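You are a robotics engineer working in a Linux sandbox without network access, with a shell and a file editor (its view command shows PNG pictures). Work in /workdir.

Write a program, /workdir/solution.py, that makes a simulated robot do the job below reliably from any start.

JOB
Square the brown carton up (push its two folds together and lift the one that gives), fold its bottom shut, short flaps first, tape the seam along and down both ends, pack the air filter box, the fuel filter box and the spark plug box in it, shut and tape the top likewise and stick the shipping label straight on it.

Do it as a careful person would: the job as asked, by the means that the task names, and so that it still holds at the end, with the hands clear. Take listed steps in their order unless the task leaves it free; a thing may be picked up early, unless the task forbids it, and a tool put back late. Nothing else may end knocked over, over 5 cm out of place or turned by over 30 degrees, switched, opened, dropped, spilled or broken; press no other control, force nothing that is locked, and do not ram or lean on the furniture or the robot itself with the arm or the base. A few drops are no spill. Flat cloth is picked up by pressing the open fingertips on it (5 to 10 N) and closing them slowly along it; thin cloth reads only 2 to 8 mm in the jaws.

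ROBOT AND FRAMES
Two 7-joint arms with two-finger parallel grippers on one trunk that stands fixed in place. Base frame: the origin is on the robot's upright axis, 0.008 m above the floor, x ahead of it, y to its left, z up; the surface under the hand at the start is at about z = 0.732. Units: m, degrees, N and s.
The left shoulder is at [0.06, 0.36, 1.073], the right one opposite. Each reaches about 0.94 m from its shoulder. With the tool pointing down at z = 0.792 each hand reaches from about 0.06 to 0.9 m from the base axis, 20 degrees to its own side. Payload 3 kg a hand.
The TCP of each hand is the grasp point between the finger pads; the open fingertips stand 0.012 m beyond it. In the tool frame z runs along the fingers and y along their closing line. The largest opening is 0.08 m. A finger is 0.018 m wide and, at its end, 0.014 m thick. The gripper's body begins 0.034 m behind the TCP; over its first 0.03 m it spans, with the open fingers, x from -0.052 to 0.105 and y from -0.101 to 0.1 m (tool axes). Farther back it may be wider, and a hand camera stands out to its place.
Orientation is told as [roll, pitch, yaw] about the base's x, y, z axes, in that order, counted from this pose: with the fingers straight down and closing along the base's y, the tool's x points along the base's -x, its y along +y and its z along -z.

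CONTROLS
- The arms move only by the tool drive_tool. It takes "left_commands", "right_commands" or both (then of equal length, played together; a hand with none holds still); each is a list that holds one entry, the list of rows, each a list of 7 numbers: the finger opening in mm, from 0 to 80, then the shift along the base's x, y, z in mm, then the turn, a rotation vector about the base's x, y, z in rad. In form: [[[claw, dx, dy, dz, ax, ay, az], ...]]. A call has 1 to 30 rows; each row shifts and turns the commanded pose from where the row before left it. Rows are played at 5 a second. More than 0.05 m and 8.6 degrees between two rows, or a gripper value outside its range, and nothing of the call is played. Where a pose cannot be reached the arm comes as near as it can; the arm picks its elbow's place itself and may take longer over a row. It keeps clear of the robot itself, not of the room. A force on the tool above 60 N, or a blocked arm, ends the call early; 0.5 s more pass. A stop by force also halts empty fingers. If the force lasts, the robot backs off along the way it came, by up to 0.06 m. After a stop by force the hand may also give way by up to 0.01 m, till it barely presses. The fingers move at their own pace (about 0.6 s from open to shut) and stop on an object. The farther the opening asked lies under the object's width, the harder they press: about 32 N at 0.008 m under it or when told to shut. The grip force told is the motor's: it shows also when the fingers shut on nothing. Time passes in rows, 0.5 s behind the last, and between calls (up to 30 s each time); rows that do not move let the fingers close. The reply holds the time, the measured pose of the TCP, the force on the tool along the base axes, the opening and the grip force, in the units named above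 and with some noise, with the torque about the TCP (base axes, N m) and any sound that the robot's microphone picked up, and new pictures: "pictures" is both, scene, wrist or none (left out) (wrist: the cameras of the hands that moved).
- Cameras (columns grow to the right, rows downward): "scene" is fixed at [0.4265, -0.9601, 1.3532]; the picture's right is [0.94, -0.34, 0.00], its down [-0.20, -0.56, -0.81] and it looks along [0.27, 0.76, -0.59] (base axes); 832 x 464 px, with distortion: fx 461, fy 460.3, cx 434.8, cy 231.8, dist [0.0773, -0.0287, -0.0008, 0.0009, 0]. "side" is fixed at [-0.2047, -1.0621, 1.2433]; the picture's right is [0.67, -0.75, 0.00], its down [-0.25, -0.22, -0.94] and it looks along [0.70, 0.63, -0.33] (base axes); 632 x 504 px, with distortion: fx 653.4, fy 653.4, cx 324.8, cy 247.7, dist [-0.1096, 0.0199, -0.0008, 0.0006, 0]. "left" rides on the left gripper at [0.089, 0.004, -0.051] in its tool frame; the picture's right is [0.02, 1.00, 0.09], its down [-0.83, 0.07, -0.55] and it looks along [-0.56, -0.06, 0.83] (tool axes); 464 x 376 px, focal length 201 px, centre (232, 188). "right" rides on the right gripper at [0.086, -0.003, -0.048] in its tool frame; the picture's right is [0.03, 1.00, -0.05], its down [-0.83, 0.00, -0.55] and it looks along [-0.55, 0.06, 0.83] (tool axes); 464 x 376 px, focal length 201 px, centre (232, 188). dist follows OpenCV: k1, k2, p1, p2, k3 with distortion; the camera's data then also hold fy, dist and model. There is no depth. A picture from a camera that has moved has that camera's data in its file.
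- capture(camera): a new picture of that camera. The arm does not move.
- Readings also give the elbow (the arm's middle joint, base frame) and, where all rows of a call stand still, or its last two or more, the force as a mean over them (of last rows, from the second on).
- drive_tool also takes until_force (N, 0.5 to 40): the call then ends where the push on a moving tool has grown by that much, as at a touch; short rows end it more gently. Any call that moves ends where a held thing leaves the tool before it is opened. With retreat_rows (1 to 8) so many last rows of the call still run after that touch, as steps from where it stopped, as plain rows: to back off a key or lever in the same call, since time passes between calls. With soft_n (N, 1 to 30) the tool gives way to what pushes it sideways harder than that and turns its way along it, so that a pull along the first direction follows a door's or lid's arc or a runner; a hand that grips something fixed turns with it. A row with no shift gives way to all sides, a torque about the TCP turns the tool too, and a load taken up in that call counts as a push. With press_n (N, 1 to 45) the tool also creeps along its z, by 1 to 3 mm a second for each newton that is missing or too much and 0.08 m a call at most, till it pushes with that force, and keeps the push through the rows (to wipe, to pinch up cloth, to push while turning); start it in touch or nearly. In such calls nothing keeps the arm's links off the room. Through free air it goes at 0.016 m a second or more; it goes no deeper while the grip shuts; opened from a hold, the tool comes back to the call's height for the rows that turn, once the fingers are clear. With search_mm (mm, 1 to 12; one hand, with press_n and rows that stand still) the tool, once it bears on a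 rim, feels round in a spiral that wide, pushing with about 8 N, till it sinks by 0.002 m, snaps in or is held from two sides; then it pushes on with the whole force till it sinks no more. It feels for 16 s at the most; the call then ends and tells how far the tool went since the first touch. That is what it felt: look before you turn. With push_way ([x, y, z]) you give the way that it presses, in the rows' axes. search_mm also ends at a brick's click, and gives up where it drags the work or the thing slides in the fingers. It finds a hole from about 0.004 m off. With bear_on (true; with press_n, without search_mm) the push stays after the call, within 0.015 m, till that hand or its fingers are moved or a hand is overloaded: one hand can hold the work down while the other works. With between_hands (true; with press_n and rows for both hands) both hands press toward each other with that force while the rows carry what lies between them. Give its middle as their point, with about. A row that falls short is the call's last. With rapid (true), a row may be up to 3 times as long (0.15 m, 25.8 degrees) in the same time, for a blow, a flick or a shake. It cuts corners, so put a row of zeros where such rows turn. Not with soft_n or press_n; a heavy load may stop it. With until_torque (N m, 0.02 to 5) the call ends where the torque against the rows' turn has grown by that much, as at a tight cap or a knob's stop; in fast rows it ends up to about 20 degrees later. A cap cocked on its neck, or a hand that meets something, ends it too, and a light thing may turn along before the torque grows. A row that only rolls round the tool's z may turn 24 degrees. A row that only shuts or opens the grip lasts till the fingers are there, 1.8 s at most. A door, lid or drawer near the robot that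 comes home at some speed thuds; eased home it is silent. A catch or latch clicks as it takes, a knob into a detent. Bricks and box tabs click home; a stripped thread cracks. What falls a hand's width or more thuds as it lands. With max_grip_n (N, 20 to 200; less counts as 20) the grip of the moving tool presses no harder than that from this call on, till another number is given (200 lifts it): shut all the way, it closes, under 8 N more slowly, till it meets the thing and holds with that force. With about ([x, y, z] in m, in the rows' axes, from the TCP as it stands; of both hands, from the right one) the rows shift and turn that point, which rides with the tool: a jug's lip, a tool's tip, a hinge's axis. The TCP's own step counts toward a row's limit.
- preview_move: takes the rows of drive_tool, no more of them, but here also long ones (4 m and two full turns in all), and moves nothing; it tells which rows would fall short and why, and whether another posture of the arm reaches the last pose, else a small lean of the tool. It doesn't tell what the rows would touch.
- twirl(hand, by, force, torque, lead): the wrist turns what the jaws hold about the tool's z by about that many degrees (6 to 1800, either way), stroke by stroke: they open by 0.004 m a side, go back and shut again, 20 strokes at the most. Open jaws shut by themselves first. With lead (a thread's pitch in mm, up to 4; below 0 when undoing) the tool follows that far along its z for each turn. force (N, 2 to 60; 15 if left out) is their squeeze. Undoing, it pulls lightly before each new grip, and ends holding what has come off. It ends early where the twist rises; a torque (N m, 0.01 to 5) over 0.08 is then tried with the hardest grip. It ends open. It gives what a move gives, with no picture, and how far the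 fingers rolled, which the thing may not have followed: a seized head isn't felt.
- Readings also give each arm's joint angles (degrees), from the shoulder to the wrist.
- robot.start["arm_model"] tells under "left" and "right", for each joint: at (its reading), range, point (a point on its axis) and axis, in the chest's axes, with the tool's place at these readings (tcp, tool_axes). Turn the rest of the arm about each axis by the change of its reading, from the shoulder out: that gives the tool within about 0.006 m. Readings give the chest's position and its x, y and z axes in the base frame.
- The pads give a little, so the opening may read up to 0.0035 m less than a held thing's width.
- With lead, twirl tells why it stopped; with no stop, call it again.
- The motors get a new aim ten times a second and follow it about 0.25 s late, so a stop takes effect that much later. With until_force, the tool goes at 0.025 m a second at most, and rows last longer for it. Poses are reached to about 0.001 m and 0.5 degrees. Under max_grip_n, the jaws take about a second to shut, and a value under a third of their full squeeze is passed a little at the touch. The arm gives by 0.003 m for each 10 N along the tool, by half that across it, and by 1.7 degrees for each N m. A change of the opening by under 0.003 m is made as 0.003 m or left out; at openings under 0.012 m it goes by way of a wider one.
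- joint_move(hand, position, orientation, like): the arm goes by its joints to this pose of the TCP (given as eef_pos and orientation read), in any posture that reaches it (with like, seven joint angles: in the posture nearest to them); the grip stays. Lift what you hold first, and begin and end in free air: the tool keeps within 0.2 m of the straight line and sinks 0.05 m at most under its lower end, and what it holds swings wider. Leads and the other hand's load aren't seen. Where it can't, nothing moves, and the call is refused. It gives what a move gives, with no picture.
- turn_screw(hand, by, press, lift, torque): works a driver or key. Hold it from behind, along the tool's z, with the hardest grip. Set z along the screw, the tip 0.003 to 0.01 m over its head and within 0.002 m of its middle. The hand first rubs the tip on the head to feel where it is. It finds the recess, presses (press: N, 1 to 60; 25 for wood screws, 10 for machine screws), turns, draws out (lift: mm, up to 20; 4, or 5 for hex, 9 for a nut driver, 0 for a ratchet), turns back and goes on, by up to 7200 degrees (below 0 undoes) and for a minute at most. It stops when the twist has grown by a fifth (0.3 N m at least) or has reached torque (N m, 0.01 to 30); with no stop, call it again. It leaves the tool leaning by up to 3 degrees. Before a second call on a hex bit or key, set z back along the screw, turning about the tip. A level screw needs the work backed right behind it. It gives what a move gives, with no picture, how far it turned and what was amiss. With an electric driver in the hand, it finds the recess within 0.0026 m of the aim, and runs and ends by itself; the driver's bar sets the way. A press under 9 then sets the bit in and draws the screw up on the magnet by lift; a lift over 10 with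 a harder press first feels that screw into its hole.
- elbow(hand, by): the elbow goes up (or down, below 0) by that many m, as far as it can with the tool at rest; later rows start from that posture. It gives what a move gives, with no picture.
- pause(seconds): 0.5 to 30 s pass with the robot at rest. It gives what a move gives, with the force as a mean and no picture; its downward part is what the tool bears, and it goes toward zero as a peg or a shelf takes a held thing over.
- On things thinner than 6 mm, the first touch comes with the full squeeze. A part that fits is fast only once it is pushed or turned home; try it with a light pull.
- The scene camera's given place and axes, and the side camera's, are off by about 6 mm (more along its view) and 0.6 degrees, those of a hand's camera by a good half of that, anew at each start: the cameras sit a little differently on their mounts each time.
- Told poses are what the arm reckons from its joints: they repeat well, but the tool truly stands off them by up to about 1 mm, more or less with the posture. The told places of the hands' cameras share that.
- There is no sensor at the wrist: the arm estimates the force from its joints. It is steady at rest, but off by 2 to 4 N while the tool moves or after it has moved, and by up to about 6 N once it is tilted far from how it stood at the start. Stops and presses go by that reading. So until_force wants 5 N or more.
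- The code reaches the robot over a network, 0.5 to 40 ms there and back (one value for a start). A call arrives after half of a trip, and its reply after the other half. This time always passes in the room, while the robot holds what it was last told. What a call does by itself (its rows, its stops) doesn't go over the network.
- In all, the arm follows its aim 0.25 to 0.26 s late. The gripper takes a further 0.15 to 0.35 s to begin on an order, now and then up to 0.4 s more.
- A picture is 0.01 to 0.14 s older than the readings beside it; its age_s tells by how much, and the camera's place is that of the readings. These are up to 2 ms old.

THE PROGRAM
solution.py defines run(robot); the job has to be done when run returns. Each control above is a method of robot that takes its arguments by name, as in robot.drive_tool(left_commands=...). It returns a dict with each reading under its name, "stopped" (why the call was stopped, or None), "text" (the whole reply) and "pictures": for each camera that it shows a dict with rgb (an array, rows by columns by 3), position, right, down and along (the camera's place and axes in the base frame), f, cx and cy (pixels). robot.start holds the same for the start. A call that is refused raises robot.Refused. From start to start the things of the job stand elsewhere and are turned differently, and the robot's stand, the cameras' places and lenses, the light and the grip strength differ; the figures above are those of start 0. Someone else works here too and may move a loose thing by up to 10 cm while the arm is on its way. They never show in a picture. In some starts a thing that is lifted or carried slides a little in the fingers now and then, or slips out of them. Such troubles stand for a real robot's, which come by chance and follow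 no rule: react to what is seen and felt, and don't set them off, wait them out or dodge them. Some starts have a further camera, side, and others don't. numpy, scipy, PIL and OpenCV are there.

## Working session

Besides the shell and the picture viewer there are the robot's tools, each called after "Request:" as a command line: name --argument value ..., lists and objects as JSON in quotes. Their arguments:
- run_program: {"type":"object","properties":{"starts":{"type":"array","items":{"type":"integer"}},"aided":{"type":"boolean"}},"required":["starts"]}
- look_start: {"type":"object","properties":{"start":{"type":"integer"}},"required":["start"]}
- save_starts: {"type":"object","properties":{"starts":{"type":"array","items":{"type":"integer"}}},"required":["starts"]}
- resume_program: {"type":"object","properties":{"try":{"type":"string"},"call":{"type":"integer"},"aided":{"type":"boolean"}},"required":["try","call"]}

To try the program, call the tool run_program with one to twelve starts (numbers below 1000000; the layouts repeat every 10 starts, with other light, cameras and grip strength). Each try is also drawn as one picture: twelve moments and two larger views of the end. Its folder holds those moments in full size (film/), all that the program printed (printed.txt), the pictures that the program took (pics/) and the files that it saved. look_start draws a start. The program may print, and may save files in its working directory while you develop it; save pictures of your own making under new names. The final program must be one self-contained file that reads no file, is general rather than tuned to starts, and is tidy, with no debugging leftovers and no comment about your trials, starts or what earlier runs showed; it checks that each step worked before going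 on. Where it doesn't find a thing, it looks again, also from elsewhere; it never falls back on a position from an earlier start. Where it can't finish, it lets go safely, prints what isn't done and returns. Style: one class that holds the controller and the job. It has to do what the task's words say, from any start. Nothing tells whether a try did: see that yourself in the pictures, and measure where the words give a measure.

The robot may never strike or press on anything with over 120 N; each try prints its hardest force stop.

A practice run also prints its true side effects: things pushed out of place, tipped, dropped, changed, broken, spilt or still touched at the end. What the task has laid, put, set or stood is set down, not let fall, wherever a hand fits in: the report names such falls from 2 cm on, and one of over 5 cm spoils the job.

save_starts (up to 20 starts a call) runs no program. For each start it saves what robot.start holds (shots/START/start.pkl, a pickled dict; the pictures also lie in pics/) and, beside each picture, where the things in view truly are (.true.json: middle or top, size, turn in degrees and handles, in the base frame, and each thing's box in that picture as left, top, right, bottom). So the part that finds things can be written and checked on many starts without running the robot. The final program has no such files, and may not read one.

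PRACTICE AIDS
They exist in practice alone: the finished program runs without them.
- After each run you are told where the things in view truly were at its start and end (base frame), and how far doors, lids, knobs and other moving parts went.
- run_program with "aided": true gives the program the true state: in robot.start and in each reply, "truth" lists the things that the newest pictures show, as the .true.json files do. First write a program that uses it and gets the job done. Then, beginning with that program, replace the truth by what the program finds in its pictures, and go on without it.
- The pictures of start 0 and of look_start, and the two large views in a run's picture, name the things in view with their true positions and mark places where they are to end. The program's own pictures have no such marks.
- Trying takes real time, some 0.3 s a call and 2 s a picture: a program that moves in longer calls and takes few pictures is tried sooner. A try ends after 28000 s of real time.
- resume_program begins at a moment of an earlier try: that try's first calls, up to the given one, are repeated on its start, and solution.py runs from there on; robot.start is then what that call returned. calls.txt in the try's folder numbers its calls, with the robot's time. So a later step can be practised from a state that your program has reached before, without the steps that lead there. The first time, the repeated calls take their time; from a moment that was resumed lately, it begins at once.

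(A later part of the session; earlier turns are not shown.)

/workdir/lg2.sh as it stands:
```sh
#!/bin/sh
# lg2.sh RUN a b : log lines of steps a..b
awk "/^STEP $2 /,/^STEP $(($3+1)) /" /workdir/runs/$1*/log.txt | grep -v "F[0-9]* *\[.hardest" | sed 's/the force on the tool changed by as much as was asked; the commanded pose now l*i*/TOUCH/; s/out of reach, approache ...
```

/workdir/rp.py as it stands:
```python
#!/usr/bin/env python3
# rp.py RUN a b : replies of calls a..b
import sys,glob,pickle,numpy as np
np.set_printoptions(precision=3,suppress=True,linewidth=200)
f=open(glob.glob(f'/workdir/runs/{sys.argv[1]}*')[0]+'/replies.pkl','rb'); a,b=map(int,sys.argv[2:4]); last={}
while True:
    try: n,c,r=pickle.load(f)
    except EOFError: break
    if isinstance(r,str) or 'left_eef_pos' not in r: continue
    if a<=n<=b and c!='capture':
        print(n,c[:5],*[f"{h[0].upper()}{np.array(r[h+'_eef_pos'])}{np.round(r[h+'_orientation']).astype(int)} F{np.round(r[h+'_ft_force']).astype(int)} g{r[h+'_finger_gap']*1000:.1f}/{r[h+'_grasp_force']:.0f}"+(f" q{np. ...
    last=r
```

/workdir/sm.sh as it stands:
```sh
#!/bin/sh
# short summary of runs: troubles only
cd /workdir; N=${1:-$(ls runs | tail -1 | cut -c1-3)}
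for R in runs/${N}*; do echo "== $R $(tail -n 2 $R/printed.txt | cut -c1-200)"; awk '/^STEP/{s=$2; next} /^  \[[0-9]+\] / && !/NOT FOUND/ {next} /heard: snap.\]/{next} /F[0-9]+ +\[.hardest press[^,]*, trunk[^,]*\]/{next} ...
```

Request:
run_program --starts '[150,151,152,153,154,155,156,157,158,159]' --aided true

```text
start 150: the program ran to its end; ended at 940 s after 629 calls; force stops 0; side effects: none; picture: runs/131_start150/film.png
truly, at the start (base frame, m): brown carton middle [0.66, -0.335, 0.734], turned -97.0 degrees; air filter box middle [0.63, -0.12, 0.751], turned -107.0 degrees; brown carton inside top [0.615, -0.33, 0.81], turned -97.0 degrees; fuel filter box middle [0.738, -0.162, 0.751], turned 170.0 degrees; spark plug box middle [0.693, 0.0, 0.745], turned 77.0 degrees; shipping label middle [0.796, -0.023, 0.807], turned -119.0 degrees; brown carton front bottom flap middle [0.571, -0.324, 0.734], turned to 0.0 degrees (shut 90.0, open 0.0); brown carton left bottom flap middle [0.58, -0.29, 0.74], turned to 0.0 degrees (shut 90.0, open 0.0); brown carton back bottom flap middle [0.553, -0.473, 0.743], turned to 0.0 degrees (shut 90.0, open 0.0); brown carton right bottom flap middle [0.552, -0.508, 0.736], turned to -0.0 degrees (shut 90.0, open 0.0); brown carton left wall middle [0.664, -0.301, 0.74], turned to 2.0 degrees (shut 90.0, open 0.0); brown carton back wall middle [0.641, -0.484, 0.743], turned to 178.0 degrees (shut 90.0, open 0.0); brown carton right wall middle [0.636, -0.519, 0.736], turned to 2.0 degrees (shut 90.0, open 0.0); brown carton left top flap middle [0.748, -0.311, 0.74], turned to 0.0 degrees (shut 90.0, open 0.0); brown carton front top flap middle [0.748, -0.347, 0.734], turned to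 0.0 degrees (shut 90.0, open 0.0); brown carton back top flap middle [0.729, -0.495, 0.743], turned to 0.0 degrees (shut 90.0, open 0.0)
truly, at the end (base frame, m): brown carton middle [0.66, -0.335, 0.734], turned -97.0 degrees; air filter box middle [0.617, -0.117, 0.751], turned -110.0 degrees; brown carton inside top [0.615, -0.33, 0.81], turned -97.0 degrees; fuel filter box middle [0.738, -0.162, 0.751], turned 170.0 degrees; spark plug box middle [0.693, 0.0, 0.745], turned 77.0 degrees; shipping label middle [0.796, -0.023, 0.807], turned -119.0 degrees; label feeder middle [0.819, -0.035, 0.769], turned -119.0 degrees; brown carton left bottom flap middle [0.58, -0.29, 0.74], turned to 0.0 degrees (shut 90.0, open 0.0); brown carton left wall middle [0.664, -0.301, 0.74], turned to 2.0 degrees (shut 90.0, open 0.0); brown carton front bottom flap middle [0.571, -0.324, 0.734], turned to 0.0 degrees (shut 90.0, open 0.0); brown carton left top flap middle [0.748, -0.311, 0.74], turned to 0.0 degrees (shut 90.0, open 0.0); brown carton front top flap middle [0.748, -0.347, 0.734], turned to 0.0 degrees (shut 90.0, open 0.0); brown carton back bottom flap middle [0.553, -0.473, 0.743], turned to 0.0 degrees (shut 90.0, open 0.0); brown carton back wall middle [0.641, -0.484, 0.743], turned to 178.0 degrees (shut 90.0, open 0.0); brown carton right bottom flap middle [0.552, -0.508, 0.736], turned to -0.0 degrees (shut 90.0, open 0.0); brown carton back top flap middle [0.729, -0.495, 0.743], turned to 0.0 degrees (shut 90.0, open 0.0)
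truly, parts that move: brown carton front bottom flap turns from 90 (shut) to 0 (open) degrees: 0 at the start, 0 to 0 on the way, 0 at the end; brown carton left bottom flap turns from 90 (shut) to 0 (open) degrees: 0 at the start, 0 to 0 on the way, 0 at the end; brown carton back bottom flap turns from 90 (shut) to 0 (open) degrees: 0 at the start, 0 to 0 on the way, 0 at the end; brown carton right bottom flap turns from 90 (shut) to 0 (open) degrees: -0 at the start, -0 to -0 on the way, -0 at the end; brown carton left wall turns from 90 (shut) to 0 (open) degrees: 2 at the start, 2 to 2 on the way, 2 at the end; brown carton back wall turns from 90 (shut) to 0 (open) degrees: 178 at the start, 178 to 178 on the way, 178 at the end; brown carton right wall turns from 90 (shut) to 0 (open) degrees: 2 at the start, 2 to 2 on the way, 2 at the end; brown carton left top flap turns from 90 (shut) to 0 (open) degrees: 0 at the start, 0 to 0 on the way, 0 at the end

start 151: the program ran to its end; ended at 928 s after 627 calls; force stops 0; side effects: none; picture: runs/131_start151/film.png
truly, at the start (base frame, m): brown carton middle [0.755, -0.373, 0.745], turned -107.0 degrees; air filter box middle [0.618, -0.2, 0.762], turned 130.0 degrees; brown carton inside top [0.712, -0.359, 0.822], turned -107.0 degrees; fuel filter box middle [0.798, -0.079, 0.762], turned -23.0 degrees; spark plug box middle [0.736, -0.163, 0.757], turned -96.0 degrees; shipping label middle [0.918, -0.122, 0.819], turned -97.0 degrees; brown carton back bottom flap middle [0.626, -0.489, 0.754], turned to 0.0 degrees (shut 90.0, open 0.0); brown carton right bottom flap middle [0.619, -0.524, 0.748], turned to -0.0 degrees (shut 90.0, open 0.0); brown carton front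 bottom flap middle [0.67, -0.346, 0.745], turned to 0.0 degrees (shut 90.0, open 0.0); label feeder middle [0.944, -0.126, 0.781], turned -97.0 degrees; brown carton back wall middle [0.71, -0.516, 0.754], turned to 178.0 degrees (shut 90.0, open 0.0); brown carton left bottom flap middle [0.684, -0.314, 0.752], turned to 0.0 degrees (shut 90.0, open 0.0); brown carton right wall middle [0.7, -0.55, 0.748], turned to 2.0 degrees (shut 90.0, open 0.0); brown carton left wall middle [0.766, -0.339, 0.752], turned to 2.0 degrees (shut 90.0, open 0.0)
truly, at the end (base frame, m): air filter box middle [0.613, -0.208, 0.762], turned 131.0 degrees; brown carton inside top [0.712, -0.359, 0.822], turned -107.0 degrees; fuel filter box middle [0.798, -0.079, 0.762], turned -23.0 degrees; spark plug box middle [0.736, -0.163, 0.757], turned -96.0 degrees; shipping label middle [0.918, -0.122, 0.819], turned -97.0 degrees; brown carton left bottom flap middle [0.684, -0.314, 0.752], turned to 0.0 degrees (shut 90.0, open 0.0); brown carton front bottom flap middle [0.67, -0.346, 0.745], turned to 0.0 degrees (shut 90.0, open 0.0); brown carton left wall middle [0.766, -0.339, 0.752], turned to 2.0 degrees (shut 90.0, open 0.0); brown carton back bottom flap middle [0.626, -0.489, 0.754], turned to 0.0 degrees (shut 90.0, open 0.0); brown carton left top flap middle [0.847, -0.365, 0.752], turned to 0.0 degrees (shut 90.0, open 0.0); brown carton front top flap middle [0.84, -0.399, 0.745], turned to 0.0 degrees (shut 90.0, open 0.0); brown carton right bottom flap middle [0.619, -0.524, 0.748], turned to -0.0 degrees (shut 90.0, open 0.0); label feeder middle [0.944, -0.126, 0.781], turned -97.0 degrees; brown carton back wall middle [0.71, -0.516, 0.754], turned to 178.0 degrees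 (shut 90.0, open 0.0); brown carton right wall middle [0.7, -0.55, 0.748], turned to 2.0 degrees (shut 90.0, open 0.0); brown carton back top flap middle [0.795, -0.542, 0.754], turned to 0.0 degrees (shut 90.0, open 0.0)
truly, parts that move: brown carton back bottom flap turns from 90 (shut) to 0 (open) degrees: 0 at the start, 0 to 0 on the way, 0 at the end; brown carton right bottom flap turns from 90 (shut) to 0 (open) degrees: -0 at the start, -0 to -0 on the way, -0 at the end; brown carton front bottom flap turns from 90 (shut) to 0 (open) degrees: 0 at the start, 0 to 0 on the way, 0 at the end; brown carton back wall turns from 90 (shut) to 0 (open) degrees: 178 at the start, 178 to 178 on the way, 178 at the end; brown carton left bottom flap turns from 90 (shut) to 0 (open) degrees: 0 at the start, 0 to 0 on the way, 0 at the end; brown carton right wall turns from 90 (shut) to 0 (open) degrees: 2 at the start, 2 to 2 on the way, 2 at the end; brown carton left wall turns from 90 (shut) to 0 (open) degrees: 2 at the start, 2 to 2 on the way, 2 at the end; brown carton right top flap turns from 90 (shut) to 0 (open) degrees: -0 at the start, -0 to -0 on the way, -0 at the end

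start 152: the program ran to its end; ended at 943 s after 641 calls; force stops 0; side effects: none; picture: runs/131_start152/film.png
truly, at the start (base frame, m): brown carton middle [0.738, -0.039, 0.744], turned -107.0 degrees; air filter box middle [0.62, 0.221, 0.761], turned 145.0 degrees; brown carton inside top [0.695, -0.026, 0.821], turned -107.0 degrees; fuel filter box middle [0.765, 0.164, 0.761], turned 137.0 degrees; spark plug box middle [0.752, 0.316, 0.756], turned 100.0 degrees; shipping label middle [0.933, 0.18, 0.817], turned -78.0 degrees; brown carton back bottom flap middle [0.609, -0.156, 0.753], turned to 0.0 degrees (shut 90.0, open 0.0); brown carton back wall middle [0.694, -0.182, 0.753], turned to 178.0 degrees (shut 90.0, open 0.0); brown carton right bottom flap middle [0.603, -0.191, 0.747], turned to -0.0 degrees (shut 90.0, open 0.0); brown carton front bottom flap middle [0.653, -0.013, 0.744], turned to 0.0 degrees (shut 90.0, open 0.0); brown carton back top flap middle [0.779, -0.208, 0.753], turned to 0.0 degrees (shut 90.0, open 0.0); brown carton left bottom flap middle [0.667, 0.02, 0.751], turned to 0.0 degrees (shut 90.0, open 0.0); brown carton left wall middle [0.748, -0.005, 0.751], turned to 2.0 degrees (shut 90.0, open 0.0); brown carton front top flap middle [0.823, -0.064, 0.744], turned to 0.0 degrees (shut 90.0, open 0.0); brown carton left top flap middle [0.829, -0.03, 0.751], turned to 0.0 degrees (shut 90.0, open 0.0)
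truly, at the end (base frame, m): brown carton middle [0.738, -0.039, 0.744], turned -107.0 degrees; air filter box middle [0.603, 0.218, 0.761], turned 144.0 degrees; brown carton inside top [0.695, -0.026, 0.821], turned -107.0 degrees; fuel filter box middle [0.765, 0.164, 0.761], turned 137.0 degrees; spark plug box middle [0.752, 0.316, 0.756], turned 100.0 degrees; shipping label middle [0.933, 0.18, 0.817], turned -78.0 degrees; brown carton left bottom flap middle [0.667, 0.02, 0.751], turned to 0.0 degrees (shut 90.0, open 0.0); brown carton front bottom flap middle [0.653, -0.013, 0.744], turned to 0.0 degrees (shut 90.0, open 0.0); brown carton left wall middle [0.748, -0.005, 0.751], turned to 2.0 degrees (shut 90.0, open 0.0); brown carton left top flap middle [0.829, -0.03, 0.751], turned to 0.0 degrees (shut 90.0, open 0.0); label feeder middle [0.959, 0.185, 0.78], turned -78.0 degrees; brown carton front top flap middle [0.823, -0.064, 0.744], turned to 0.0 degrees (shut 90.0, open 0.0); brown carton back bottom flap middle [0.609, -0.156, 0.753], turned to 0.0 degrees (shut 90.0, open 0.0); brown carton back wall middle [0.694, -0.182, 0.753], turned to 178.0 degrees (shut 90.0, open 0.0); brown carton right bottom flap middle [0.603, -0.191, 0.747], turned to -0.0 degrees (shut 90.0, open 0.0); brown carton back top flap middle [0.779, -0.208, 0.753], turned to 0.0 degrees (shut 90.0, open 0.0)
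truly, parts that move: brown carton back bottom flap turns from 90 (shut) to 0 (open) degrees: 0 at the start, 0 to 0 on the way, 0 at the end; brown carton back wall turns from 90 (shut) to 0 (open) degrees: 178 at the start, 178 to 178 on the way, 178 at the end; brown carton right bottom flap turns from 90 (shut) to 0 (open) degrees: -0 at the start, -0 to -0 on the way, -0 at the end; brown carton front bottom flap turns from 90 (shut) to 0 (open) degrees: 0 at the start, 0 to 0 on the way, 0 at the end; brown carton back top flap turns from 90 (shut) to 0 (open) degrees: 0 at the start, 0 to 0 on the way, 0 at the end; brown carton left bottom flap turns from 90 (shut) to 0 (open) degrees: 0 at the start, 0 to 0 on the way, 0 at the end; brown carton left wall turns from 90 (shut) to 0 (open) degrees: 2 at the start, 2 to 2 on the way, 2 at the end; brown carton front top flap turns from 90 (shut) to 0 (open) degrees: 0 at the start, 0 to 0 on the way, 0 at the end

start 153: the program ran to its end; ended at 962 s after 641 calls; force stops 0; side effects: none; picture: runs/131_start153/film.png
truly, at the start (base frame, m): brown carton middle [0.74, 0.001, 0.749], turned -104.0 degrees; air filter box middle [0.659, 0.206, 0.767], turned -112.0 degrees; brown carton inside top [0.696, 0.012, 0.825], turned -104.0 degrees; fuel filter box middle [0.793, 0.19, 0.767], turned 109.0 degrees; spark plug box middle [0.747, 0.299, 0.761], turned 175.0 degrees; shipping label middle [0.91, 0.198, 0.822], turned -93.0 degrees; brown carton back bottom flap middle [0.618, -0.123, 0.758], turned to 0.0 degrees (shut 90.0, open 0.0); brown carton right bottom flap middle [0.613, -0.158, 0.751], turned to -0.0 degrees (shut 90.0, open 0.0); brown carton back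 wall middle [0.704, -0.144, 0.758], turned to 178.0 degrees (shut 90.0, open 0.0); brown carton right wall middle [0.696, -0.179, 0.751], turned to 2.0 degrees (shut 90.0, open 0.0); brown carton front bottom flap middle [0.653, 0.022, 0.749], turned to 0.0 degrees (shut 90.0, open 0.0); brown carton left bottom flap middle [0.665, 0.056, 0.755], turned to 0.0 degrees (shut 90.0, open 0.0); brown carton right top flap middle [0.778, -0.198, 0.751], turned to -0.0 degrees (shut 90.0, open 0.0); brown carton back top flap middle [0.79, -0.165, 0.758], turned to 0.0 degrees (shut 90.0, open 0.0); brown carton left wall middle [0.748, 0.036, 0.755], turned to 2.0 degrees (shut 90.0, open 0.0)
truly, at the end (base frame, m): brown carton middle [0.74, 0.001, 0.749], turned -104.0 degrees; air filter box middle [0.659, 0.204, 0.767], turned -112.0 degrees; brown carton inside top [0.696, 0.012, 0.825], turned -104.0 degrees; fuel filter box middle [0.793, 0.19, 0.767], turned 109.0 degrees; spark plug box middle [0.748, 0.266, 0.761], turned 174.0 degrees; shipping label middle [0.91, 0.198, 0.822], turned -93.0 degrees; brown carton left bottom flap middle [0.665, 0.056, 0.755], turned to 0.0 degrees (shut 90.0, open 0.0); label feeder middle [0.936, 0.197, 0.784], turned -93.0 degrees; brown carton left wall middle [0.748, 0.036, 0.755], turned to 2.0 degrees (shut 90.0, open 0.0); brown carton front bottom flap middle [0.653, 0.022, 0.749], turned to 0.0 degrees (shut 90.0, open 0.0); brown carton left top flap middle [0.83, 0.015, 0.755], turned to 0.0 degrees (shut 90.0, open 0.0); brown carton back bottom flap middle [0.618, -0.123, 0.758], turned to 0.0 degrees (shut 90.0, open 0.0); brown carton back wall middle [0.704, -0.144, 0.758], turned to 178.0 degrees (shut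 90.0, open 0.0)
truly, parts that move: brown carton back bottom flap turns from 90 (shut) to 0 (open) degrees: 0 at the start, 0 to 0 on the way, 0 at the end; brown carton right bottom flap turns from 90 (shut) to 0 (open) degrees: -0 at the start, -0 to -0 on the way, -0 at the end; brown carton back wall turns from 90 (shut) to 0 (open) degrees: 178 at the start, 178 to 178 on the way, 178 at the end; brown carton right wall turns from 90 (shut) to 0 (open) degrees: 2 at the start, 2 to 2 on the way, 2 at the end; brown carton front bottom flap turns from 90 (shut) to 0 (open) degrees: 0 at the start, 0 to 0 on the way, 0 at the end; brown carton left bottom flap turns from 90 (shut) to 0 (open) degrees: 0 at the start, 0 to 0 on the way, 0 at the end; brown carton right top flap turns from 90 (shut) to 0 (open) degrees: -0 at the start, -0 to -0 on the way, -0 at the end; brown carton back top flap turns from 90 (shut) to 0 (open) degrees: 0 at the start, 0 to 0 on the way, 0 at the end

start 154: the program ran to its end; ended at 1101 s after 687 calls; force stops 0; side effects: none; picture: runs/131_start154/film.png
truly, at the start (base frame, m): brown carton middle [0.715, -0.127, 0.746], turned -93.0 degrees; air filter box middle [0.621, 0.074, 0.764], turned 13.0 degrees; brown carton inside top [0.671, -0.124, 0.823], turned -93.0 degrees; fuel filter box middle [0.771, 0.091, 0.764], turned -116.0 degrees; spark plug box middle [0.753, 0.312, 0.758], turned -92.0 degrees; shipping label middle [0.873, 0.174, 0.82], turned -87.0 degrees; brown carton back bottom flap middle [0.619, -0.272, 0.755], turned to 0.0 degrees (shut 90.0, open 0.0); brown carton back wall middle [0.707, -0.277, 0.755], turned to 178.0 degrees (shut 90.0, open 0.0); brown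 carton right bottom flap middle [0.621, -0.307, 0.749], turned to -0.0 degrees (shut 90.0, open 0.0); brown carton right wall middle [0.705, -0.312, 0.749], turned to 2.0 degrees (shut 90.0, open 0.0); brown carton back top flap middle [0.796, -0.281, 0.755], turned to 0.0 degrees (shut 90.0, open 0.0); brown carton front bottom flap middle [0.627, -0.122, 0.746], turned to 0.0 degrees (shut 90.0, open 0.0); brown carton right top flap middle [0.79, -0.316, 0.749], turned to -0.0 degrees (shut 90.0, open 0.0); brown carton left bottom flap middle [0.633, -0.087, 0.753], turned to 0.0 degrees (shut 90.0, open 0.0); brown carton left wall middle [0.717, -0.092, 0.753], turned to 2.0 degrees (shut 90.0, open 0.0); brown carton front top flap middle [0.804, -0.132, 0.746], turned to 0.0 degrees (shut 90.0, open 0.0)
truly, at the end (base frame, m): air filter box middle [0.655, 0.16, 0.764], turned 17.0 degrees; brown carton inside top [0.671, -0.124, 0.823], turned -93.0 degrees; fuel filter box middle [0.771, 0.091, 0.764], turned -116.0 degrees; spark plug box middle [0.753, 0.312, 0.758], turned -92.0 degrees; shipping label middle [0.873, 0.174, 0.82], turned -87.0 degrees; label feeder middle [0.899, 0.175, 0.782], turned -87.0 degrees; brown carton left bottom flap middle [0.633, -0.087, 0.753], turned to 0.0 degrees (shut 90.0, open 0.0); brown carton left wall middle [0.717, -0.092, 0.753], turned to 2.0 degrees (shut 90.0, open 0.0); brown carton left top flap middle [0.802, -0.096, 0.753], turned to 0.0 degrees (shut 90.0, open 0.0); brown carton front bottom flap middle [0.627, -0.122, 0.746], turned to 0.0 degrees (shut 90.0, open 0.0); brown carton front top flap middle [0.804, -0.132, 0.746], turned to 0.0 degrees (shut 90.0, open 0.0)
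truly, parts that move: brown carton back bottom flap turns from 90 (shut) to 0 (open) degrees: 0 at the start, 0 to 0 on the way, 0 at the end; brown carton back wall turns from 90 (shut) to 0 (open) degrees: 178 at the start, 178 to 178 on the way, 178 at the end; brown carton right bottom flap turns from 90 (shut) to 0 (open) degrees: -0 at the start, -0 to -0 on the way, -0 at the end; brown carton right wall turns from 90 (shut) to 0 (open) degrees: 2 at the start, 2 to 2 on the way, 2 at the end; brown carton back top flap turns from 90 (shut) to 0 (open) degrees: 0 at the start, 0 to 0 on the way, 0 at the end; brown carton front bottom flap turns from 90 (shut) to 0 (open) degrees: 0 at the start, 0 to 0 on the way, 0 at the end; brown carton right top flap turns from 90 (shut) to 0 (open) degrees: -0 at the start, -0 to -0 on the way, -0 at the end; brown carton left bottom flap turns from 90 (shut) to 0 (open) degrees: 0 at the start, 0 to 0 on the way, 0 at the end

start 155: the program ran to its end; ended at 933 s after 643 calls; force stops 0; side effects: none; picture: runs/131_start155/film.png
truly, at the start (base frame, m): brown carton middle [0.7, -0.16, 0.742], turned -59.0 degrees; air filter box middle [0.595, 0.088, 0.761], turned 113.0 degrees; brown carton inside top [0.662, -0.183, 0.818], turned -59.0 degrees; fuel filter box middle [0.834, 0.032, 0.761], turned 166.0 degrees; spark plug box middle [0.685, 0.201, 0.755], turned -113.0 degrees; shipping label middle [0.905, 0.225, 0.815], turned -95.0 degrees; brown carton left bottom flap middle [0.609, -0.174, 0.748], turned to 0.0 degrees (shut 90.0, open 0.0); brown carton front bottom flap middle [0.624, -0.206, 0.742], turned to 0.0 degrees (shut 90.0, open 0.0); brown carton back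 bottom flap middle [0.701, -0.335, 0.751], turned to 0.0 degrees (shut 90.0, open 0.0); brown carton left wall middle [0.682, -0.13, 0.748], turned to 2.0 degrees (shut 90.0, open 0.0); brown carton right bottom flap middle [0.723, -0.363, 0.744], turned to -0.0 degrees (shut 90.0, open 0.0); brown carton back wall middle [0.777, -0.289, 0.751], turned to 178.0 degrees (shut 90.0, open 0.0); brown carton right wall middle [0.796, -0.319, 0.744], turned to 2.0 degrees (shut 90.0, open 0.0); brown carton left top flap middle [0.755, -0.087, 0.748], turned to 0.0 degrees (shut 90.0, open 0.0); brown carton front top flap middle [0.776, -0.115, 0.742], turned to 0.0 degrees (shut 90.0, open 0.0); label feeder middle [0.931, 0.222, 0.777], turned -95.0 degrees
truly, at the end (base frame, m): air filter box middle [0.598, 0.09, 0.761], turned 116.0 degrees; brown carton inside top [0.662, -0.183, 0.818], turned -59.0 degrees; fuel filter box middle [0.834, 0.032, 0.761], turned 166.0 degrees; spark plug box middle [0.685, 0.201, 0.755], turned -113.0 degrees; shipping label middle [0.905, 0.225, 0.815], turned -95.0 degrees; brown carton left wall middle [0.682, -0.13, 0.748], turned to 2.0 degrees (shut 90.0, open 0.0); brown carton left top flap middle [0.755, -0.087, 0.748], turned to 0.0 degrees (shut 90.0, open 0.0); brown carton left bottom flap middle [0.609, -0.174, 0.748], turned to 0.0 degrees (shut 90.0, open 0.0); brown carton front top flap middle [0.776, -0.115, 0.742], turned to 0.0 degrees (shut 90.0, open 0.0); brown carton front bottom flap middle [0.624, -0.206, 0.742], turned to 0.0 degrees (shut 90.0, open 0.0); label feeder middle [0.931, 0.222, 0.777], turned -95.0 degrees; brown carton back wall middle [0.777, -0.289, 0.751], turned to 178.0 degrees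 (shut 90.0, open 0.0); brown carton back top flap middle [0.854, -0.243, 0.751], turned to 0.0 degrees (shut 90.0, open 0.0); brown carton back bottom flap middle [0.701, -0.335, 0.751], turned to 0.0 degrees (shut 90.0, open 0.0); brown carton right wall middle [0.796, -0.319, 0.744], turned to 2.0 degrees (shut 90.0, open 0.0); brown carton right top flap middle [0.868, -0.275, 0.744], turned to -0.0 degrees (shut 90.0, open 0.0)
truly, parts that move: brown carton left bottom flap turns from 90 (shut) to 0 (open) degrees: 0 at the start, 0 to 0 on the way, 0 at the end; brown carton front bottom flap turns from 90 (shut) to 0 (open) degrees: 0 at the start, 0 to 0 on the way, 0 at the end; brown carton back bottom flap turns from 90 (shut) to 0 (open) degrees: 0 at the start, 0 to 0 on the way, 0 at the end; brown carton left wall turns from 90 (shut) to 0 (open) degrees: 2 at the start, 2 to 2 on the way, 2 at the end; brown carton right bottom flap turns from 90 (shut) to 0 (open) degrees: -0 at the start, -0 to -0 on the way, -0 at the end; brown carton back wall turns from 90 (shut) to 0 (open) degrees: 178 at the start, 178 to 178 on the way, 178 at the end; brown carton right wall turns from 90 (shut) to 0 (open) degrees: 2 at the start, 2 to 2 on the way, 2 at the end; brown carton left top flap turns from 90 (shut) to 0 (open) degrees: 0 at the start, 0 to 0 on the way, 0 at the end

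start 156: the program ran to its end; ended at 943 s after 626 calls; force stops 0; side effects: none; picture: runs/131_start156/film.png
truly, at the start (base frame, m): brown carton middle [0.703, -0.138, 0.747], turned -86.0 degrees; air filter box middle [0.68, 0.252, 0.765], turned 167.0 degrees; brown carton inside top [0.658, -0.141, 0.824], turned -86.0 degrees; fuel filter box middle [0.796, 0.106, 0.765], turned 158.0 degrees; spark plug box middle [0.667, 0.14, 0.759], turned 64.0 degrees; shipping label middle [0.857, 0.215, 0.821], turned -112.0 degrees; brown carton back bottom flap middle [0.625, -0.294, 0.756], turned to 0.0 degrees (shut 90.0, open 0.0); brown carton right bottom flap middle [0.632, -0.328, 0.75], turned to -0.0 degrees (shut 90.0, open 0.0); brown carton front bottom flap middle [0.614, -0.144, 0.747], turned to 0.0 degrees (shut 90.0, open 0.0); brown carton back wall middle [0.714, -0.287, 0.756], turned to 178.0 degrees (shut 90.0, open 0.0); brown carton left bottom flap middle [0.616, -0.109, 0.754], turned to 0.0 degrees (shut 90.0, open 0.0); brown carton right wall middle [0.716, -0.322, 0.75], turned to 2.0 degrees (shut 90.0, open 0.0); brown carton left wall middle [0.7, -0.103, 0.754], turned to 2.0 degrees (shut 90.0, open 0.0); brown carton back top flap middle [0.802, -0.281, 0.756], turned to 0.0 degrees (shut 90.0, open 0.0); brown carton right top flap middle [0.801, -0.316, 0.75], turned to -0.0 degrees (shut 90.0, open 0.0); brown carton front top flap middle [0.791, -0.131, 0.747], turned to 0.0 degrees (shut 90.0, open 0.0)
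truly, at the end (base frame, m): brown carton middle [0.703, -0.138, 0.747], turned -86.0 degrees; air filter box middle [0.68, 0.252, 0.765], turned 167.0 degrees; brown carton inside top [0.658, -0.141, 0.824], turned -86.0 degrees; fuel filter box middle [0.796, 0.106, 0.765], turned 158.0 degrees; spark plug box middle [0.652, 0.142, 0.759], turned 66.0 degrees; shipping label middle [0.857, 0.215, 0.821], turned -112.0 degrees; label feeder middle [0.881, 0.205, 0.783], turned -112.0 degrees; brown carton left wall middle [0.7, -0.103, 0.754], turned to 2.0 degrees (shut 90.0, open 0.0); brown carton left bottom flap middle [0.616, -0.109, 0.754], turned to 0.0 degrees (shut 90.0, open 0.0); brown carton left top flap middle [0.785, -0.096, 0.754], turned to 0.0 degrees (shut 90.0, open 0.0); brown carton front bottom flap middle [0.614, -0.144, 0.747], turned to 0.0 degrees (shut 90.0, open 0.0); brown carton front top flap middle [0.791, -0.131, 0.747], turned to 0.0 degrees (shut 90.0, open 0.0)
truly, parts that move: brown carton back bottom flap turns from 90 (shut) to 0 (open) degrees: 0 at the start, 0 to 0 on the way, 0 at the end; brown carton right bottom flap turns from 90 (shut) to 0 (open) degrees: -0 at the start, -0 to -0 on the way, -0 at the end; brown carton front bottom flap turns from 90 (shut) to 0 (open) degrees: 0 at the start, 0 to 0 on the way, 0 at the end; brown carton back wall turns from 90 (shut) to 0 (open) degrees: 178 at the start, 178 to 178 on the way, 178 at the end; brown carton left bottom flap turns from 90 (shut) to 0 (open) degrees: 0 at the start, 0 to 0 on the way, 0 at the end; brown carton right wall turns from 90 (shut) to 0 (open) degrees: 2 at the start, 2 to 2 on the way, 2 at the end; brown carton left wall turns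 from 90 (shut) to 0 (open) degrees: 2 at the start, 2 to 2 on the way, 2 at the end; brown carton back top flap turns from 90 (shut) to 0 (open) degrees: 0 at the start, 0 to 0 on the way, 0 at the end

start 157: the program ran to its end; ended at 892 s after 626 calls; force stops 0; side effects: none; picture: runs/131_start157/film.png
truly, at the start (base frame, m): brown carton middle [0.726, -0.034, 0.739], turned -82.0 degrees; air filter box middle [0.591, 0.195, 0.759], turned 64.0 degrees; brown carton inside top [0.682, -0.04, 0.816], turned -82.0 degrees; fuel filter box middle [0.64, 0.332, 0.759], turned 108.0 degrees; spark plug box middle [0.894, 0.14, 0.752], turned 132.0 degrees; shipping label middle [0.85, 0.282, 0.812], turned -80.0 degrees; brown carton front bottom flap middle [0.638, -0.047, 0.739], turned to 0.0 degrees (shut 90.0, open 0.0); brown carton back bottom flap middle [0.659, -0.195, 0.748], turned to 0.0 degrees (shut 90.0, open 0.0); brown carton left bottom flap middle [0.637, -0.011, 0.746], turned to 0.0 degrees (shut 90.0, open 0.0); brown carton right bottom flap middle [0.668, -0.229, 0.742], turned to -0.0 degrees (shut 90.0, open 0.0); brown carton back wall middle [0.747, -0.182, 0.748], turned to 178.0 degrees (shut 90.0, open 0.0); brown carton left wall middle [0.721, 0.001, 0.746], turned to 2.0 degrees (shut 90.0, open 0.0); brown carton right wall middle [0.752, -0.217, 0.742], turned to 2.0 degrees (shut 90.0, open 0.0); label feeder middle [0.875, 0.287, 0.775], turned -80.0 degrees; brown carton left top flap middle [0.805, 0.013, 0.746], turned to 0.0 degrees (shut 90.0, open 0.0); brown carton front top flap middle [0.814, -0.021, 0.739], turned to 0.0 degrees (shut 90.0, open 0.0)
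truly, at the end (base frame, m): brown carton middle [0.726, -0.034, 0.739], turned -82.0 degrees; air filter box middle [0.587, 0.195, 0.759], turned 68.0 degrees; brown carton inside top [0.682, -0.04, 0.816], turned -82.0 degrees; fuel filter box middle [0.64, 0.332, 0.759], turned 108.0 degrees; spark plug box middle [0.894, 0.14, 0.752], turned 132.0 degrees; shipping label middle [0.85, 0.282, 0.812], turned -80.0 degrees; brown carton left bottom flap middle [0.637, -0.011, 0.746], turned to 0.0 degrees (shut 90.0, open 0.0); brown carton left wall middle [0.721, 0.001, 0.746], turned to 2.0 degrees (shut 90.0, open 0.0); label feeder middle [0.875, 0.287, 0.775], turned -80.0 degrees; brown carton front bottom flap middle [0.638, -0.047, 0.739], turned to 0.0 degrees (shut 90.0, open 0.0); brown carton left top flap middle [0.805, 0.013, 0.746], turned to 0.0 degrees (shut 90.0, open 0.0); brown carton front top flap middle [0.814, -0.021, 0.739], turned to 0.0 degrees (shut 90.0, open 0.0); brown carton back bottom flap middle [0.659, -0.195, 0.748], turned to 0.0 degrees (shut 90.0, open 0.0)
truly, parts that move: brown carton front bottom flap turns from 90 (shut) to 0 (open) degrees: 0 at the start, 0 to 0 on the way, 0 at the end; brown carton back bottom flap turns from 90 (shut) to 0 (open) degrees: 0 at the start, 0 to 0 on the way, 0 at the end; brown carton left bottom flap turns from 90 (shut) to 0 (open) degrees: 0 at the start, 0 to 0 on the way, 0 at the end; brown carton right bottom flap turns from 90 (shut) to 0 (open) degrees: -0 at the start, -0 to -0 on the way, -0 at the end; brown carton back wall turns from 90 (shut) to 0 (open) degrees: 178 at the start, 178 to 178 on the way, 178 at the end; brown carton left wall turns from 90 (shut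) to 0 (open) degrees: 2 at the start, 2 to 2 on the way, 2 at the end; brown carton right wall turns from 90 (shut) to 0 (open) degrees: 2 at the start, 2 to 2 on the way, 2 at the end; brown carton left top flap turns from 90 (shut) to 0 (open) degrees: 0 at the start, 0 to 0 on the way, 0 at the end

start 158: the program ran to its end; ended at 950 s after 633 calls; force stops 0; side effects: none; picture: runs/131_start158/film.png
truly, at the start (base frame, m): brown carton middle [0.662, -0.298, 0.745], turned -69.0 degrees; air filter box middle [0.61, 0.009, 0.763], turned 96.0 degrees; brown carton inside top [0.62, -0.315, 0.822], turned -69.0 degrees; fuel filter box middle [0.884, -0.201, 0.763], turned -73.0 degrees; spark plug box middle [0.716, -0.054, 0.757], turned -37.0 degrees; shipping label middle [0.905, -0.04, 0.819], turned -90.0 degrees; brown carton front bottom flap middle [0.579, -0.331, 0.745], turned to 0.0 degrees (shut 90.0, open 0.0); brown carton left bottom flap middle [0.57, -0.297, 0.752], turned to 0.0 degrees (shut 90.0, open 0.0); brown carton back bottom flap middle [0.634, -0.47, 0.754], turned to 0.0 degrees (shut 90.0, open 0.0); brown carton left wall middle [0.649, -0.266, 0.752], turned to 2.0 degrees (shut 90.0, open 0.0); brown carton right bottom flap middle [0.65, -0.501, 0.748], turned to -0.0 degrees (shut 90.0, open 0.0); brown carton back wall middle [0.716, -0.438, 0.754], turned to 178.0 degrees (shut 90.0, open 0.0); brown carton left top flap middle [0.728, -0.234, 0.752], turned to 0.0 degrees (shut 90.0, open 0.0); brown carton front top flap middle [0.744, -0.266, 0.745], turned to 0.0 degrees (shut 90.0, open 0.0); brown carton back top flap middle [0.799, -0.405, 0.754], turned to 0.0 degrees (shut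 90.0, open 0.0); brown carton right top flap middle [0.808, -0.439, 0.748], turned to -0.0 degrees (shut 90.0, open 0.0)
truly, at the end (base frame, m): brown carton middle [0.662, -0.298, 0.745], turned -69.0 degrees; air filter box middle [0.612, 0.0, 0.763], turned 97.0 degrees; brown carton inside top [0.62, -0.315, 0.822], turned -69.0 degrees; fuel filter box middle [0.884, -0.201, 0.763], turned -73.0 degrees; spark plug box middle [0.716, -0.054, 0.757], turned -37.0 degrees; shipping label middle [0.905, -0.04, 0.819], turned -90.0 degrees; brown carton left top flap middle [0.728, -0.234, 0.752], turned to 0.0 degrees (shut 90.0, open 0.0); brown carton left wall middle [0.649, -0.266, 0.752], turned to 2.0 degrees (shut 90.0, open 0.0); label feeder middle [0.931, -0.04, 0.781], turned -90.0 degrees; brown carton front top flap middle [0.744, -0.266, 0.745], turned to 0.0 degrees (shut 90.0, open 0.0); brown carton left bottom flap middle [0.57, -0.297, 0.752], turned to 0.0 degrees (shut 90.0, open 0.0); brown carton front bottom flap middle [0.579, -0.331, 0.745], turned to 0.0 degrees (shut 90.0, open 0.0); brown carton back bottom flap middle [0.634, -0.47, 0.754], turned to 0.0 degrees (shut 90.0, open 0.0)
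truly, parts that move: brown carton front bottom flap turns from 90 (shut) to 0 (open) degrees: 0 at the start, 0 to 0 on the way, 0 at the end; brown carton left bottom flap turns from 90 (shut) to 0 (open) degrees: 0 at the start, 0 to 0 on the way, 0 at the end; brown carton back bottom flap turns from 90 (shut) to 0 (open) degrees: 0 at the start, 0 to 0 on the way, 0 at the end; brown carton left wall turns from 90 (shut) to 0 (open) degrees: 2 at the start, 2 to 2 on the way, 2 at the end; brown carton right bottom flap turns from 90 (shut) to 0 (open) degrees: -0 at the start, -0 to -0 on the way, -0 at the end; brown carton back wall turns from 90 (shut) to 0 (open) degrees: 178 at the start, 178 to 178 on the way, 178 at the end; brown carton left top flap turns from 90 (shut) to 0 (open) degrees: 0 at the start, 0 to 0 on the way, 0 at the end; brown carton front top flap turns from 90 (shut) to 0 (open) degrees: 0 at the start, 0 to 0 on the way, 0 at the end

start 159: the program ran to its end; ended at 959 s after 646 calls; force stops 0; side effects: none; picture: runs/131_start159/film.png
truly, at the start (base frame, m): brown carton middle [0.72, -0.077, 0.74], turned -84.0 degrees; air filter box middle [0.787, 0.089, 0.76], turned 13.0 degrees; brown carton inside top [0.676, -0.082, 0.817], turned -84.0 degrees; fuel filter box middle [0.902, 0.119, 0.76], turned -57.0 degrees; spark plug box middle [0.595, 0.175, 0.753], turned 97.0 degrees; shipping label middle [0.841, 0.239, 0.813], turned -88.0 degrees; brown carton back bottom flap middle [0.647, -0.235, 0.749], turned to 0.0 degrees (shut 90.0, open 0.0); brown carton right bottom flap middle [0.655, -0.27, 0.743], turned to -0.0 degrees (shut 90.0, open 0.0); brown carton front bottom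 flap middle [0.632, -0.086, 0.74], turned to 0.0 degrees (shut 90.0, open 0.0); brown carton back wall middle [0.736, -0.226, 0.749], turned to 178.0 degrees (shut 90.0, open 0.0); brown carton left bottom flap middle [0.632, -0.051, 0.746], turned to 0.0 degrees (shut 90.0, open 0.0); brown carton right wall middle [0.739, -0.262, 0.743], turned to 2.0 degrees (shut 90.0, open 0.0); brown carton left wall middle [0.717, -0.042, 0.746], turned to 2.0 degrees (shut 90.0, open 0.0); brown carton back top flap middle [0.824, -0.217, 0.749], turned to 0.0 degrees (shut 90.0, open 0.0); brown carton right top flap middle [0.824, -0.253, 0.743], turned to -0.0 degrees (shut 90.0, open 0.0); brown carton front top flap middle [0.809, -0.068, 0.74], turned to 0.0 degrees (shut 90.0, open 0.0)
truly, at the end (base frame, m): brown carton middle [0.72, -0.077, 0.74], turned -84.0 degrees; air filter box middle [0.787, 0.089, 0.76], turned 13.0 degrees; brown carton inside top [0.676, -0.082, 0.817], turned -84.0 degrees; fuel filter box middle [0.902, 0.119, 0.76], turned -57.0 degrees; spark plug box middle [0.602, 0.177, 0.753], turned 98.0 degrees; shipping label middle [0.841, 0.239, 0.813], turned -88.0 degrees; brown carton left bottom flap middle [0.632, -0.051, 0.746], turned to 0.0 degrees (shut 90.0, open 0.0); brown carton left wall middle [0.717, -0.042, 0.746], turned to 2.0 degrees (shut 90.0, open 0.0); brown carton front bottom flap middle [0.632, -0.086, 0.74], turned to 0.0 degrees (shut 90.0, open 0.0); brown carton left top flap middle [0.801, -0.034, 0.746], turned to 0.0 degrees (shut 90.0, open 0.0); label feeder middle [0.867, 0.24, 0.776], turned -88.0 degrees; brown carton front top flap middle [0.809, -0.068, 0.74], turned to 0.0 degrees (shut 90.0,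 open 0.0); brown carton back bottom flap middle [0.647, -0.235, 0.749], turned to 0.0 degrees (shut 90.0, open 0.0); brown carton back wall middle [0.736, -0.226, 0.749], turned to 178.0 degrees (shut 90.0, open 0.0); brown carton right bottom flap middle [0.655, -0.27, 0.743], turned to -0.0 degrees (shut 90.0, open 0.0); brown carton back top flap middle [0.824, -0.217, 0.749], turned to 0.0 degrees (shut 90.0, open 0.0)
truly, parts that move: brown carton back bottom flap turns from 90 (shut) to 0 (open) degrees: 0 at the start, 0 to 0 on the way, 0 at the end; brown carton right bottom flap turns from 90 (shut) to 0 (open) degrees: -0 at the start, -0 to -0 on the way, -0 at the end; brown carton front bottom flap turns from 90 (shut) to 0 (open) degrees: 0 at the start, 0 to 0 on the way, 0 at the end; brown carton back wall turns from 90 (shut) to 0 (open) degrees: 178 at the start, 178 to 178 on the way, 178 at the end; brown carton left bottom flap turns from 90 (shut) to 0 (open) degrees: 0 at the start, 0 to 0 on the way, 0 at the end; brown carton right wall turns from 90 (shut) to 0 (open) degrees: 2 at the start, 2 to 2 on the way, 2 at the end; brown carton left wall turns from 90 (shut) to 0 (open) degrees: 2 at the start, 2 to 2 on the way, 2 at the end; brown carton back top flap turns from 90 (shut) to 0 (open) degrees: 0 at the start, 0 to 0 on the way, 0 at the end
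```

```bash
cd /workdir; ./sm.sh 131 | grep -v elbow
```

```text
== runs/131_start150 
1:clear_away: the fingers missed the air filter box
1:clear_away: the fingers missed the air filter box
1:clear_away: the fingers missed the air filter box
1:clear_away: the fingers missed the air filter box
1:make_room: the fingers missed the air filter box
1:clear_away: the fingers missed the air filter box
1:clear_away: the fingers missed the air filter box
1:clear_away: the fingers missed the air filter box
1:clear_away: the fingers missed the air filter box
1:make_room: the fingers missed the air filter box
1:clear_away: the fingers missed the air filter box
1:clear_away: the fingers missed the air filter box
1:clear_away: the fingers missed the air filter box
1:clear_away: the fingers missed the air filter box
== runs/131_start151 
1:clear_away: the fingers missed the air filter box
1:clear_away: the fingers missed the air filter box
1:clear_away: the fingers missed the air filter box
1:clear_away: the fingers missed the air filter box
1:make_room: the fingers missed the air filter box
1:clear_away: the fingers missed the air filter box
1:clear_away: the fingers missed the air filter box
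1:clear_away: the fingers missed the air filter box
1:clear_away: the fingers missed the air filter box
1:make_room: the fingers missed the air filter box
1:clear_away: the fingers missed the air filter box
1:clear_away: the fingers missed the air filter box
1:clear_away: the fingers missed the air filter box
1:clear_away: the fingers missed the air filter box
== runs/131_start152 
1:clear_away: the fingers missed the air filter box
1:clear_away: the fingers missed the air filter box
1:clear_away: the fingers missed the air filter box
1:clear_away: the fingers missed the air filter box
1:make_room: the fingers missed the air filter box
1:clear_away: the fingers missed the air filter box
1:clear_away: the fingers missed the air filter box
1:clear_away: the fingers missed the air filter box
1:clear_away: the fingers missed the air filter box
1:make_room: the fingers missed the air filter box
1:clear_away: the fingers missed the air filter box
1:clear_away: the fingers missed the air filter box
1:clear_away: the fingers missed the air filter box
1:clear_away: the fingers missed the air filter box
== runs/131_start153 
1:clear_away: the fingers missed the spark plug box
1:clear_away: the fingers missed the spark plug box
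1:clear_away: the fingers missed the spark plug box
1:clear_away: the fingers missed the spark plug box
1:make_room: the fingers missed the spark plug box
1:clear_away: the fingers missed the spark plug box
1:clear_away: the fingers missed the spark plug box
1:clear_away: the fingers missed the spark plug box
1:clear_away: the fingers missed the spark plug box
1:make_room: the fingers missed the spark plug box
1:clear_away: the fingers missed the spark plug box
1:clear_away: the fingers missed the spark plug box
1:clear_away: the fingers missed the spark plug box
1:clear_away: the fingers missed the spark plug box
== runs/131_start154 
0: [22] gun v[15, 18, 20, 22] [0.47, 0.47] NOT FOUND
0:survey: something has been moved to where the table was felt
0: [38] gun v[32, 34, 36, 38] [0.0, 0.46] NOT FOUND
0: [44] gun v[42, 44] [0.33] NOT FOUND
1:clear_away: the fingers missed the air filter box
1:clear_away: the fingers missed the air filter box
1:clear_away: the fingers missed the air filter box
1:clear_away: the fingers missed the air filter box
1:make_room: the fingers missed the air filter box
1:clear_away: the fingers missed the air filter box
1:clear_away: the fingers missed the air filter box
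1:clear_away: the fingers missed the air filter box
1:clear_away: the fingers missed the air filter box
1:make_room: the fingers missed the air filter box
== runs/131_start155 
1:clear_away: the fingers missed the air filter box
1:clear_away: the fingers missed the air filter box
1:clear_away: the fingers missed the air filter box
1:clear_away: the fingers missed the air filter box
1:make_room: the fingers missed the air filter box
1:clear_away: the fingers missed the air filter box
1:clear_away: the fingers missed the air filter box
1:clear_away: the fingers missed the air filter box
1:clear_away: the fingers missed the air filter box
1:make_room: the fingers missed the air filter box
1:clear_away: the fingers missed the air filter box
1:clear_away: the fingers missed the air filter box
1:clear_away: the fingers missed the air filter box
1:clear_away: the fingers missed the air filter box
== runs/131_start156 
1:clear_away: the fingers missed the spark plug box
1:clear_away: the fingers missed the spark plug box
1:clear_away: the fingers missed the spark plug box
1:clear_away: the fingers missed the spark plug box
1:make_room: the fingers missed the spark plug box
1:clear_away: the fingers missed the spark plug box
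1:clear_away: the fingers missed the spark plug box
1:clear_away: the fingers missed the spark plug box
1:clear_away: the fingers missed the spark plug box
1:make_room: the fingers missed the spark plug box
1:clear_away: the fingers missed the spark plug box
1:clear_away: the fingers missed the spark plug box
1:clear_away: the fingers missed the spark plug box
1:clear_away: the fingers missed the spark plug box
== runs/131_start157 
1:clear_away: the fingers missed the air filter box
1:clear_away: the fingers missed the air filter box
1:clear_away: the fingers missed the air filter box
1:clear_away: the fingers missed the air filter box
1:make_room: the fingers missed the air filter box
1:clear_away: the fingers missed the air filter box
1:clear_away: the fingers missed the air filter box
1:clear_away: the fingers missed the air filter box
1:clear_away: the fingers missed the air filter box
1:make_room: the fingers missed the air filter box
1:clear_away: the fingers missed the air filter box
1:clear_away: the fingers missed the air filter box
1:clear_away: the fingers missed the air filter box
1:clear_away: the fingers missed the air filter box
== runs/131_start158 
1:clear_away: the fingers missed the air filter box
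1:clear_away: the fingers missed the air filter box
1:clear_away: the fingers missed the air filter box
1:clear_away: the fingers missed the air filter box
1:make_room: the fingers missed the air filter box
1:clear_away: the fingers missed the air filter box
1:clear_away: the fingers missed the air filter box
1:clear_away: the fingers missed the air filter box
1:clear_away: the fingers missed the air filter box
1:make_room: the fingers missed the air filter box
1:clear_away: the fingers missed the air filter box
1:clear_away: the fingers missed the air filter box
1:clear_away: the fingers missed the air filter box
1:clear_away: the fingers missed the air filter box
== runs/131_start159 
0: [43] spark v[37, 39, 41, 43] [0.43, 0.43] NOT FOUND
1:clear_away: the fingers missed the spark plug box
1:clear_away: the fingers missed the spark plug box
1:clear_away: the fingers missed the spark plug box
1:clear_away: the fingers missed the spark plug box
1:make_room: the fingers missed the spark plug box
1:clear_away: the fingers missed the spark plug box
1:clear_away: the fingers missed the spark plug box
1:clear_away: the fingers missed the spark plug box
1:clear_away: the fingers missed the spark plug box
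1:make_room: the fingers missed the spark plug box
1:clear_away: the fingers missed the spark plug box
1:clear_away: the fingers missed the spark plug box
1:clear_away: the fingers missed the spark plug box
```

```bash
cd /workdir; ./rp.py 131_start150 50 76 | awk '{print $1,$NF}' | tr '\n' ' '; echo; ./rp.py 131_start156 50 76 | awk '{print $1,$NF}' | tr '\n' ' '; echo; W=150 ./lg2.sh 131_start154 0 0 | grep "gun\|survey\|air"; W=150 ./lg2.sh 131_start159 0 0 | grep "spark"
```

```text
50 g80.0/0 52 g73.1/0 53 g73.1/0 55 g58.0/0 56 g54.0/0 57 g58.0/0 58 g54.0/0 59 g58.0/0 60 g54.0/0 61 g58.0/0 62 g54.0/0 63 g58.0/0 64 g54.0/0 65 g58.0/0 66 g54.0/0 67 g58.0/0 68 g54.0/0 69 g58.0/0 70 g54.0/0 71 g58.0/0 72 g54.0/0 73 g58.0/0 74 g54.0/0 75 g58.0/0 76 g54.0/0 
50 g79.9/0 51 g49.6/0 53 g33.7/0 54 g28.6/0 55 g33.7/0 56 g28.6/0 57 g33.7/0 58 g28.6/0 59 g33.7/0 60 g28.6/0 61 g33.7/0 62 g28.6/0 63 g33.7/0 64 g28.6/0 65 g33.7/0 66 g28.6/0 67 g33.7/0 68 g28.6/0 69 g33.7/0 70 g28.6/0 71 g33.7/0 72 g28.6/0 73 g33.7/0 74 g28.6/0 75 g33.7/0 76 g28.6/0 
 [8] gun v[2, 4, 6, 8] [0.88, 0.46, 0.38, 0.3] [ 0.728 -0.54 -16.689] [] true at [-1.1 -2.1 34. ] yaw 2.7
 [8] air fi v[2, 4, 6, 8] [0.74, 0.85, 0.35] [ 0.619 0.074 -161.169] [0.99] true at [-2.1 0.7 24. ] yaw -5.8 scale 0.973 tilt 0
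 [22] gun v[15, 18, 20, 22] [0.47, 0.47] NOT FOUND
 [28] gun v[25, 28] [0.25, 0.64] [ 0.795 -0.823 143.68 ] [] true at [ 222. -186. -10.] yaw 22.3
 [28] air fi v[15, 18, 20, 22] [0.01, 0.56, 0.46, 0.38] [ 0.656 0.172 -164.831] [0.87] true at [ 1.8 8.9 -20. ] yaw -0.2 scale 0.973 tilt 0
survey: something has been moved to where the table was felt
 [38] gun v[32, 34, 36, 38] [0.0, 0.46] NOT FOUND
 [44] gun v[42, 44] [0.33] NOT FOUND
 [53] gun v[47, 49, 51, 53] [0.0, 0.52] [ 0.709 -0.547 -14.677] [] true at [ 14.7 9. -10. ] yaw 0.7
 [53] air fi v[32, 34, 36, 38] [0.58, 0.58, 0.47, 0.3] [ 0.657 0.172 -164.986] [0.86] true at [ 1.7 8.3 -20. ] yaw -0.0 scale 0.973 tilt 0
 [68] gun v[61, 64, 66, 68] [0.99] [ 0.726 -0.542 -15.189] [] true at [-0.5 0.2 28.8] yaw 1.2
 [68] air fi v[61, 64, 66, 68] [0.86] [ 0.653 0.161 -164.648] [0.98] true at [-4.7 -1.1 18.8] yaw -0.4 scale 0.973 tilt 0
 [88] gun v[82, 84, 86, 88] [0.99] [ 0.726 -0.542 -14.803] [] true at [ 0.3 -0.3 28.8] yaw 0.8
 [88] air fi v[82, 84, 86, 88] [0.95] [ 0.656 0.163 -165.459] [0.98] true at [-0.7 0.4 18.8] yaw 0.5 scale 0.973 tilt 0
 [8] spark v[2, 4, 6, 8] [0.62] [ 0.589 0.169 -81.78 ] [1.] true at [-4.8 7.2 13. ] yaw -1.2 scale 1.071 tilt 0
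 [23] spark v[16, 19, 21, 23] [0.64, 0.64] [ 0.588 0.172 -81.341] [1.02] true at [-1.6 7.2 14.2] yaw -1.7 scale 1.071 tilt 0
 [43] spark v[37, 39, 41, 43] [0.43, 0.43] NOT FOUND
 [47] spark v[45, 47] [0.83] [ 0.597 0.175 -82.672] [1.04] true at [-0.4 -1.9 14.2] yaw -0.3 scale 1.071 tilt 0
```

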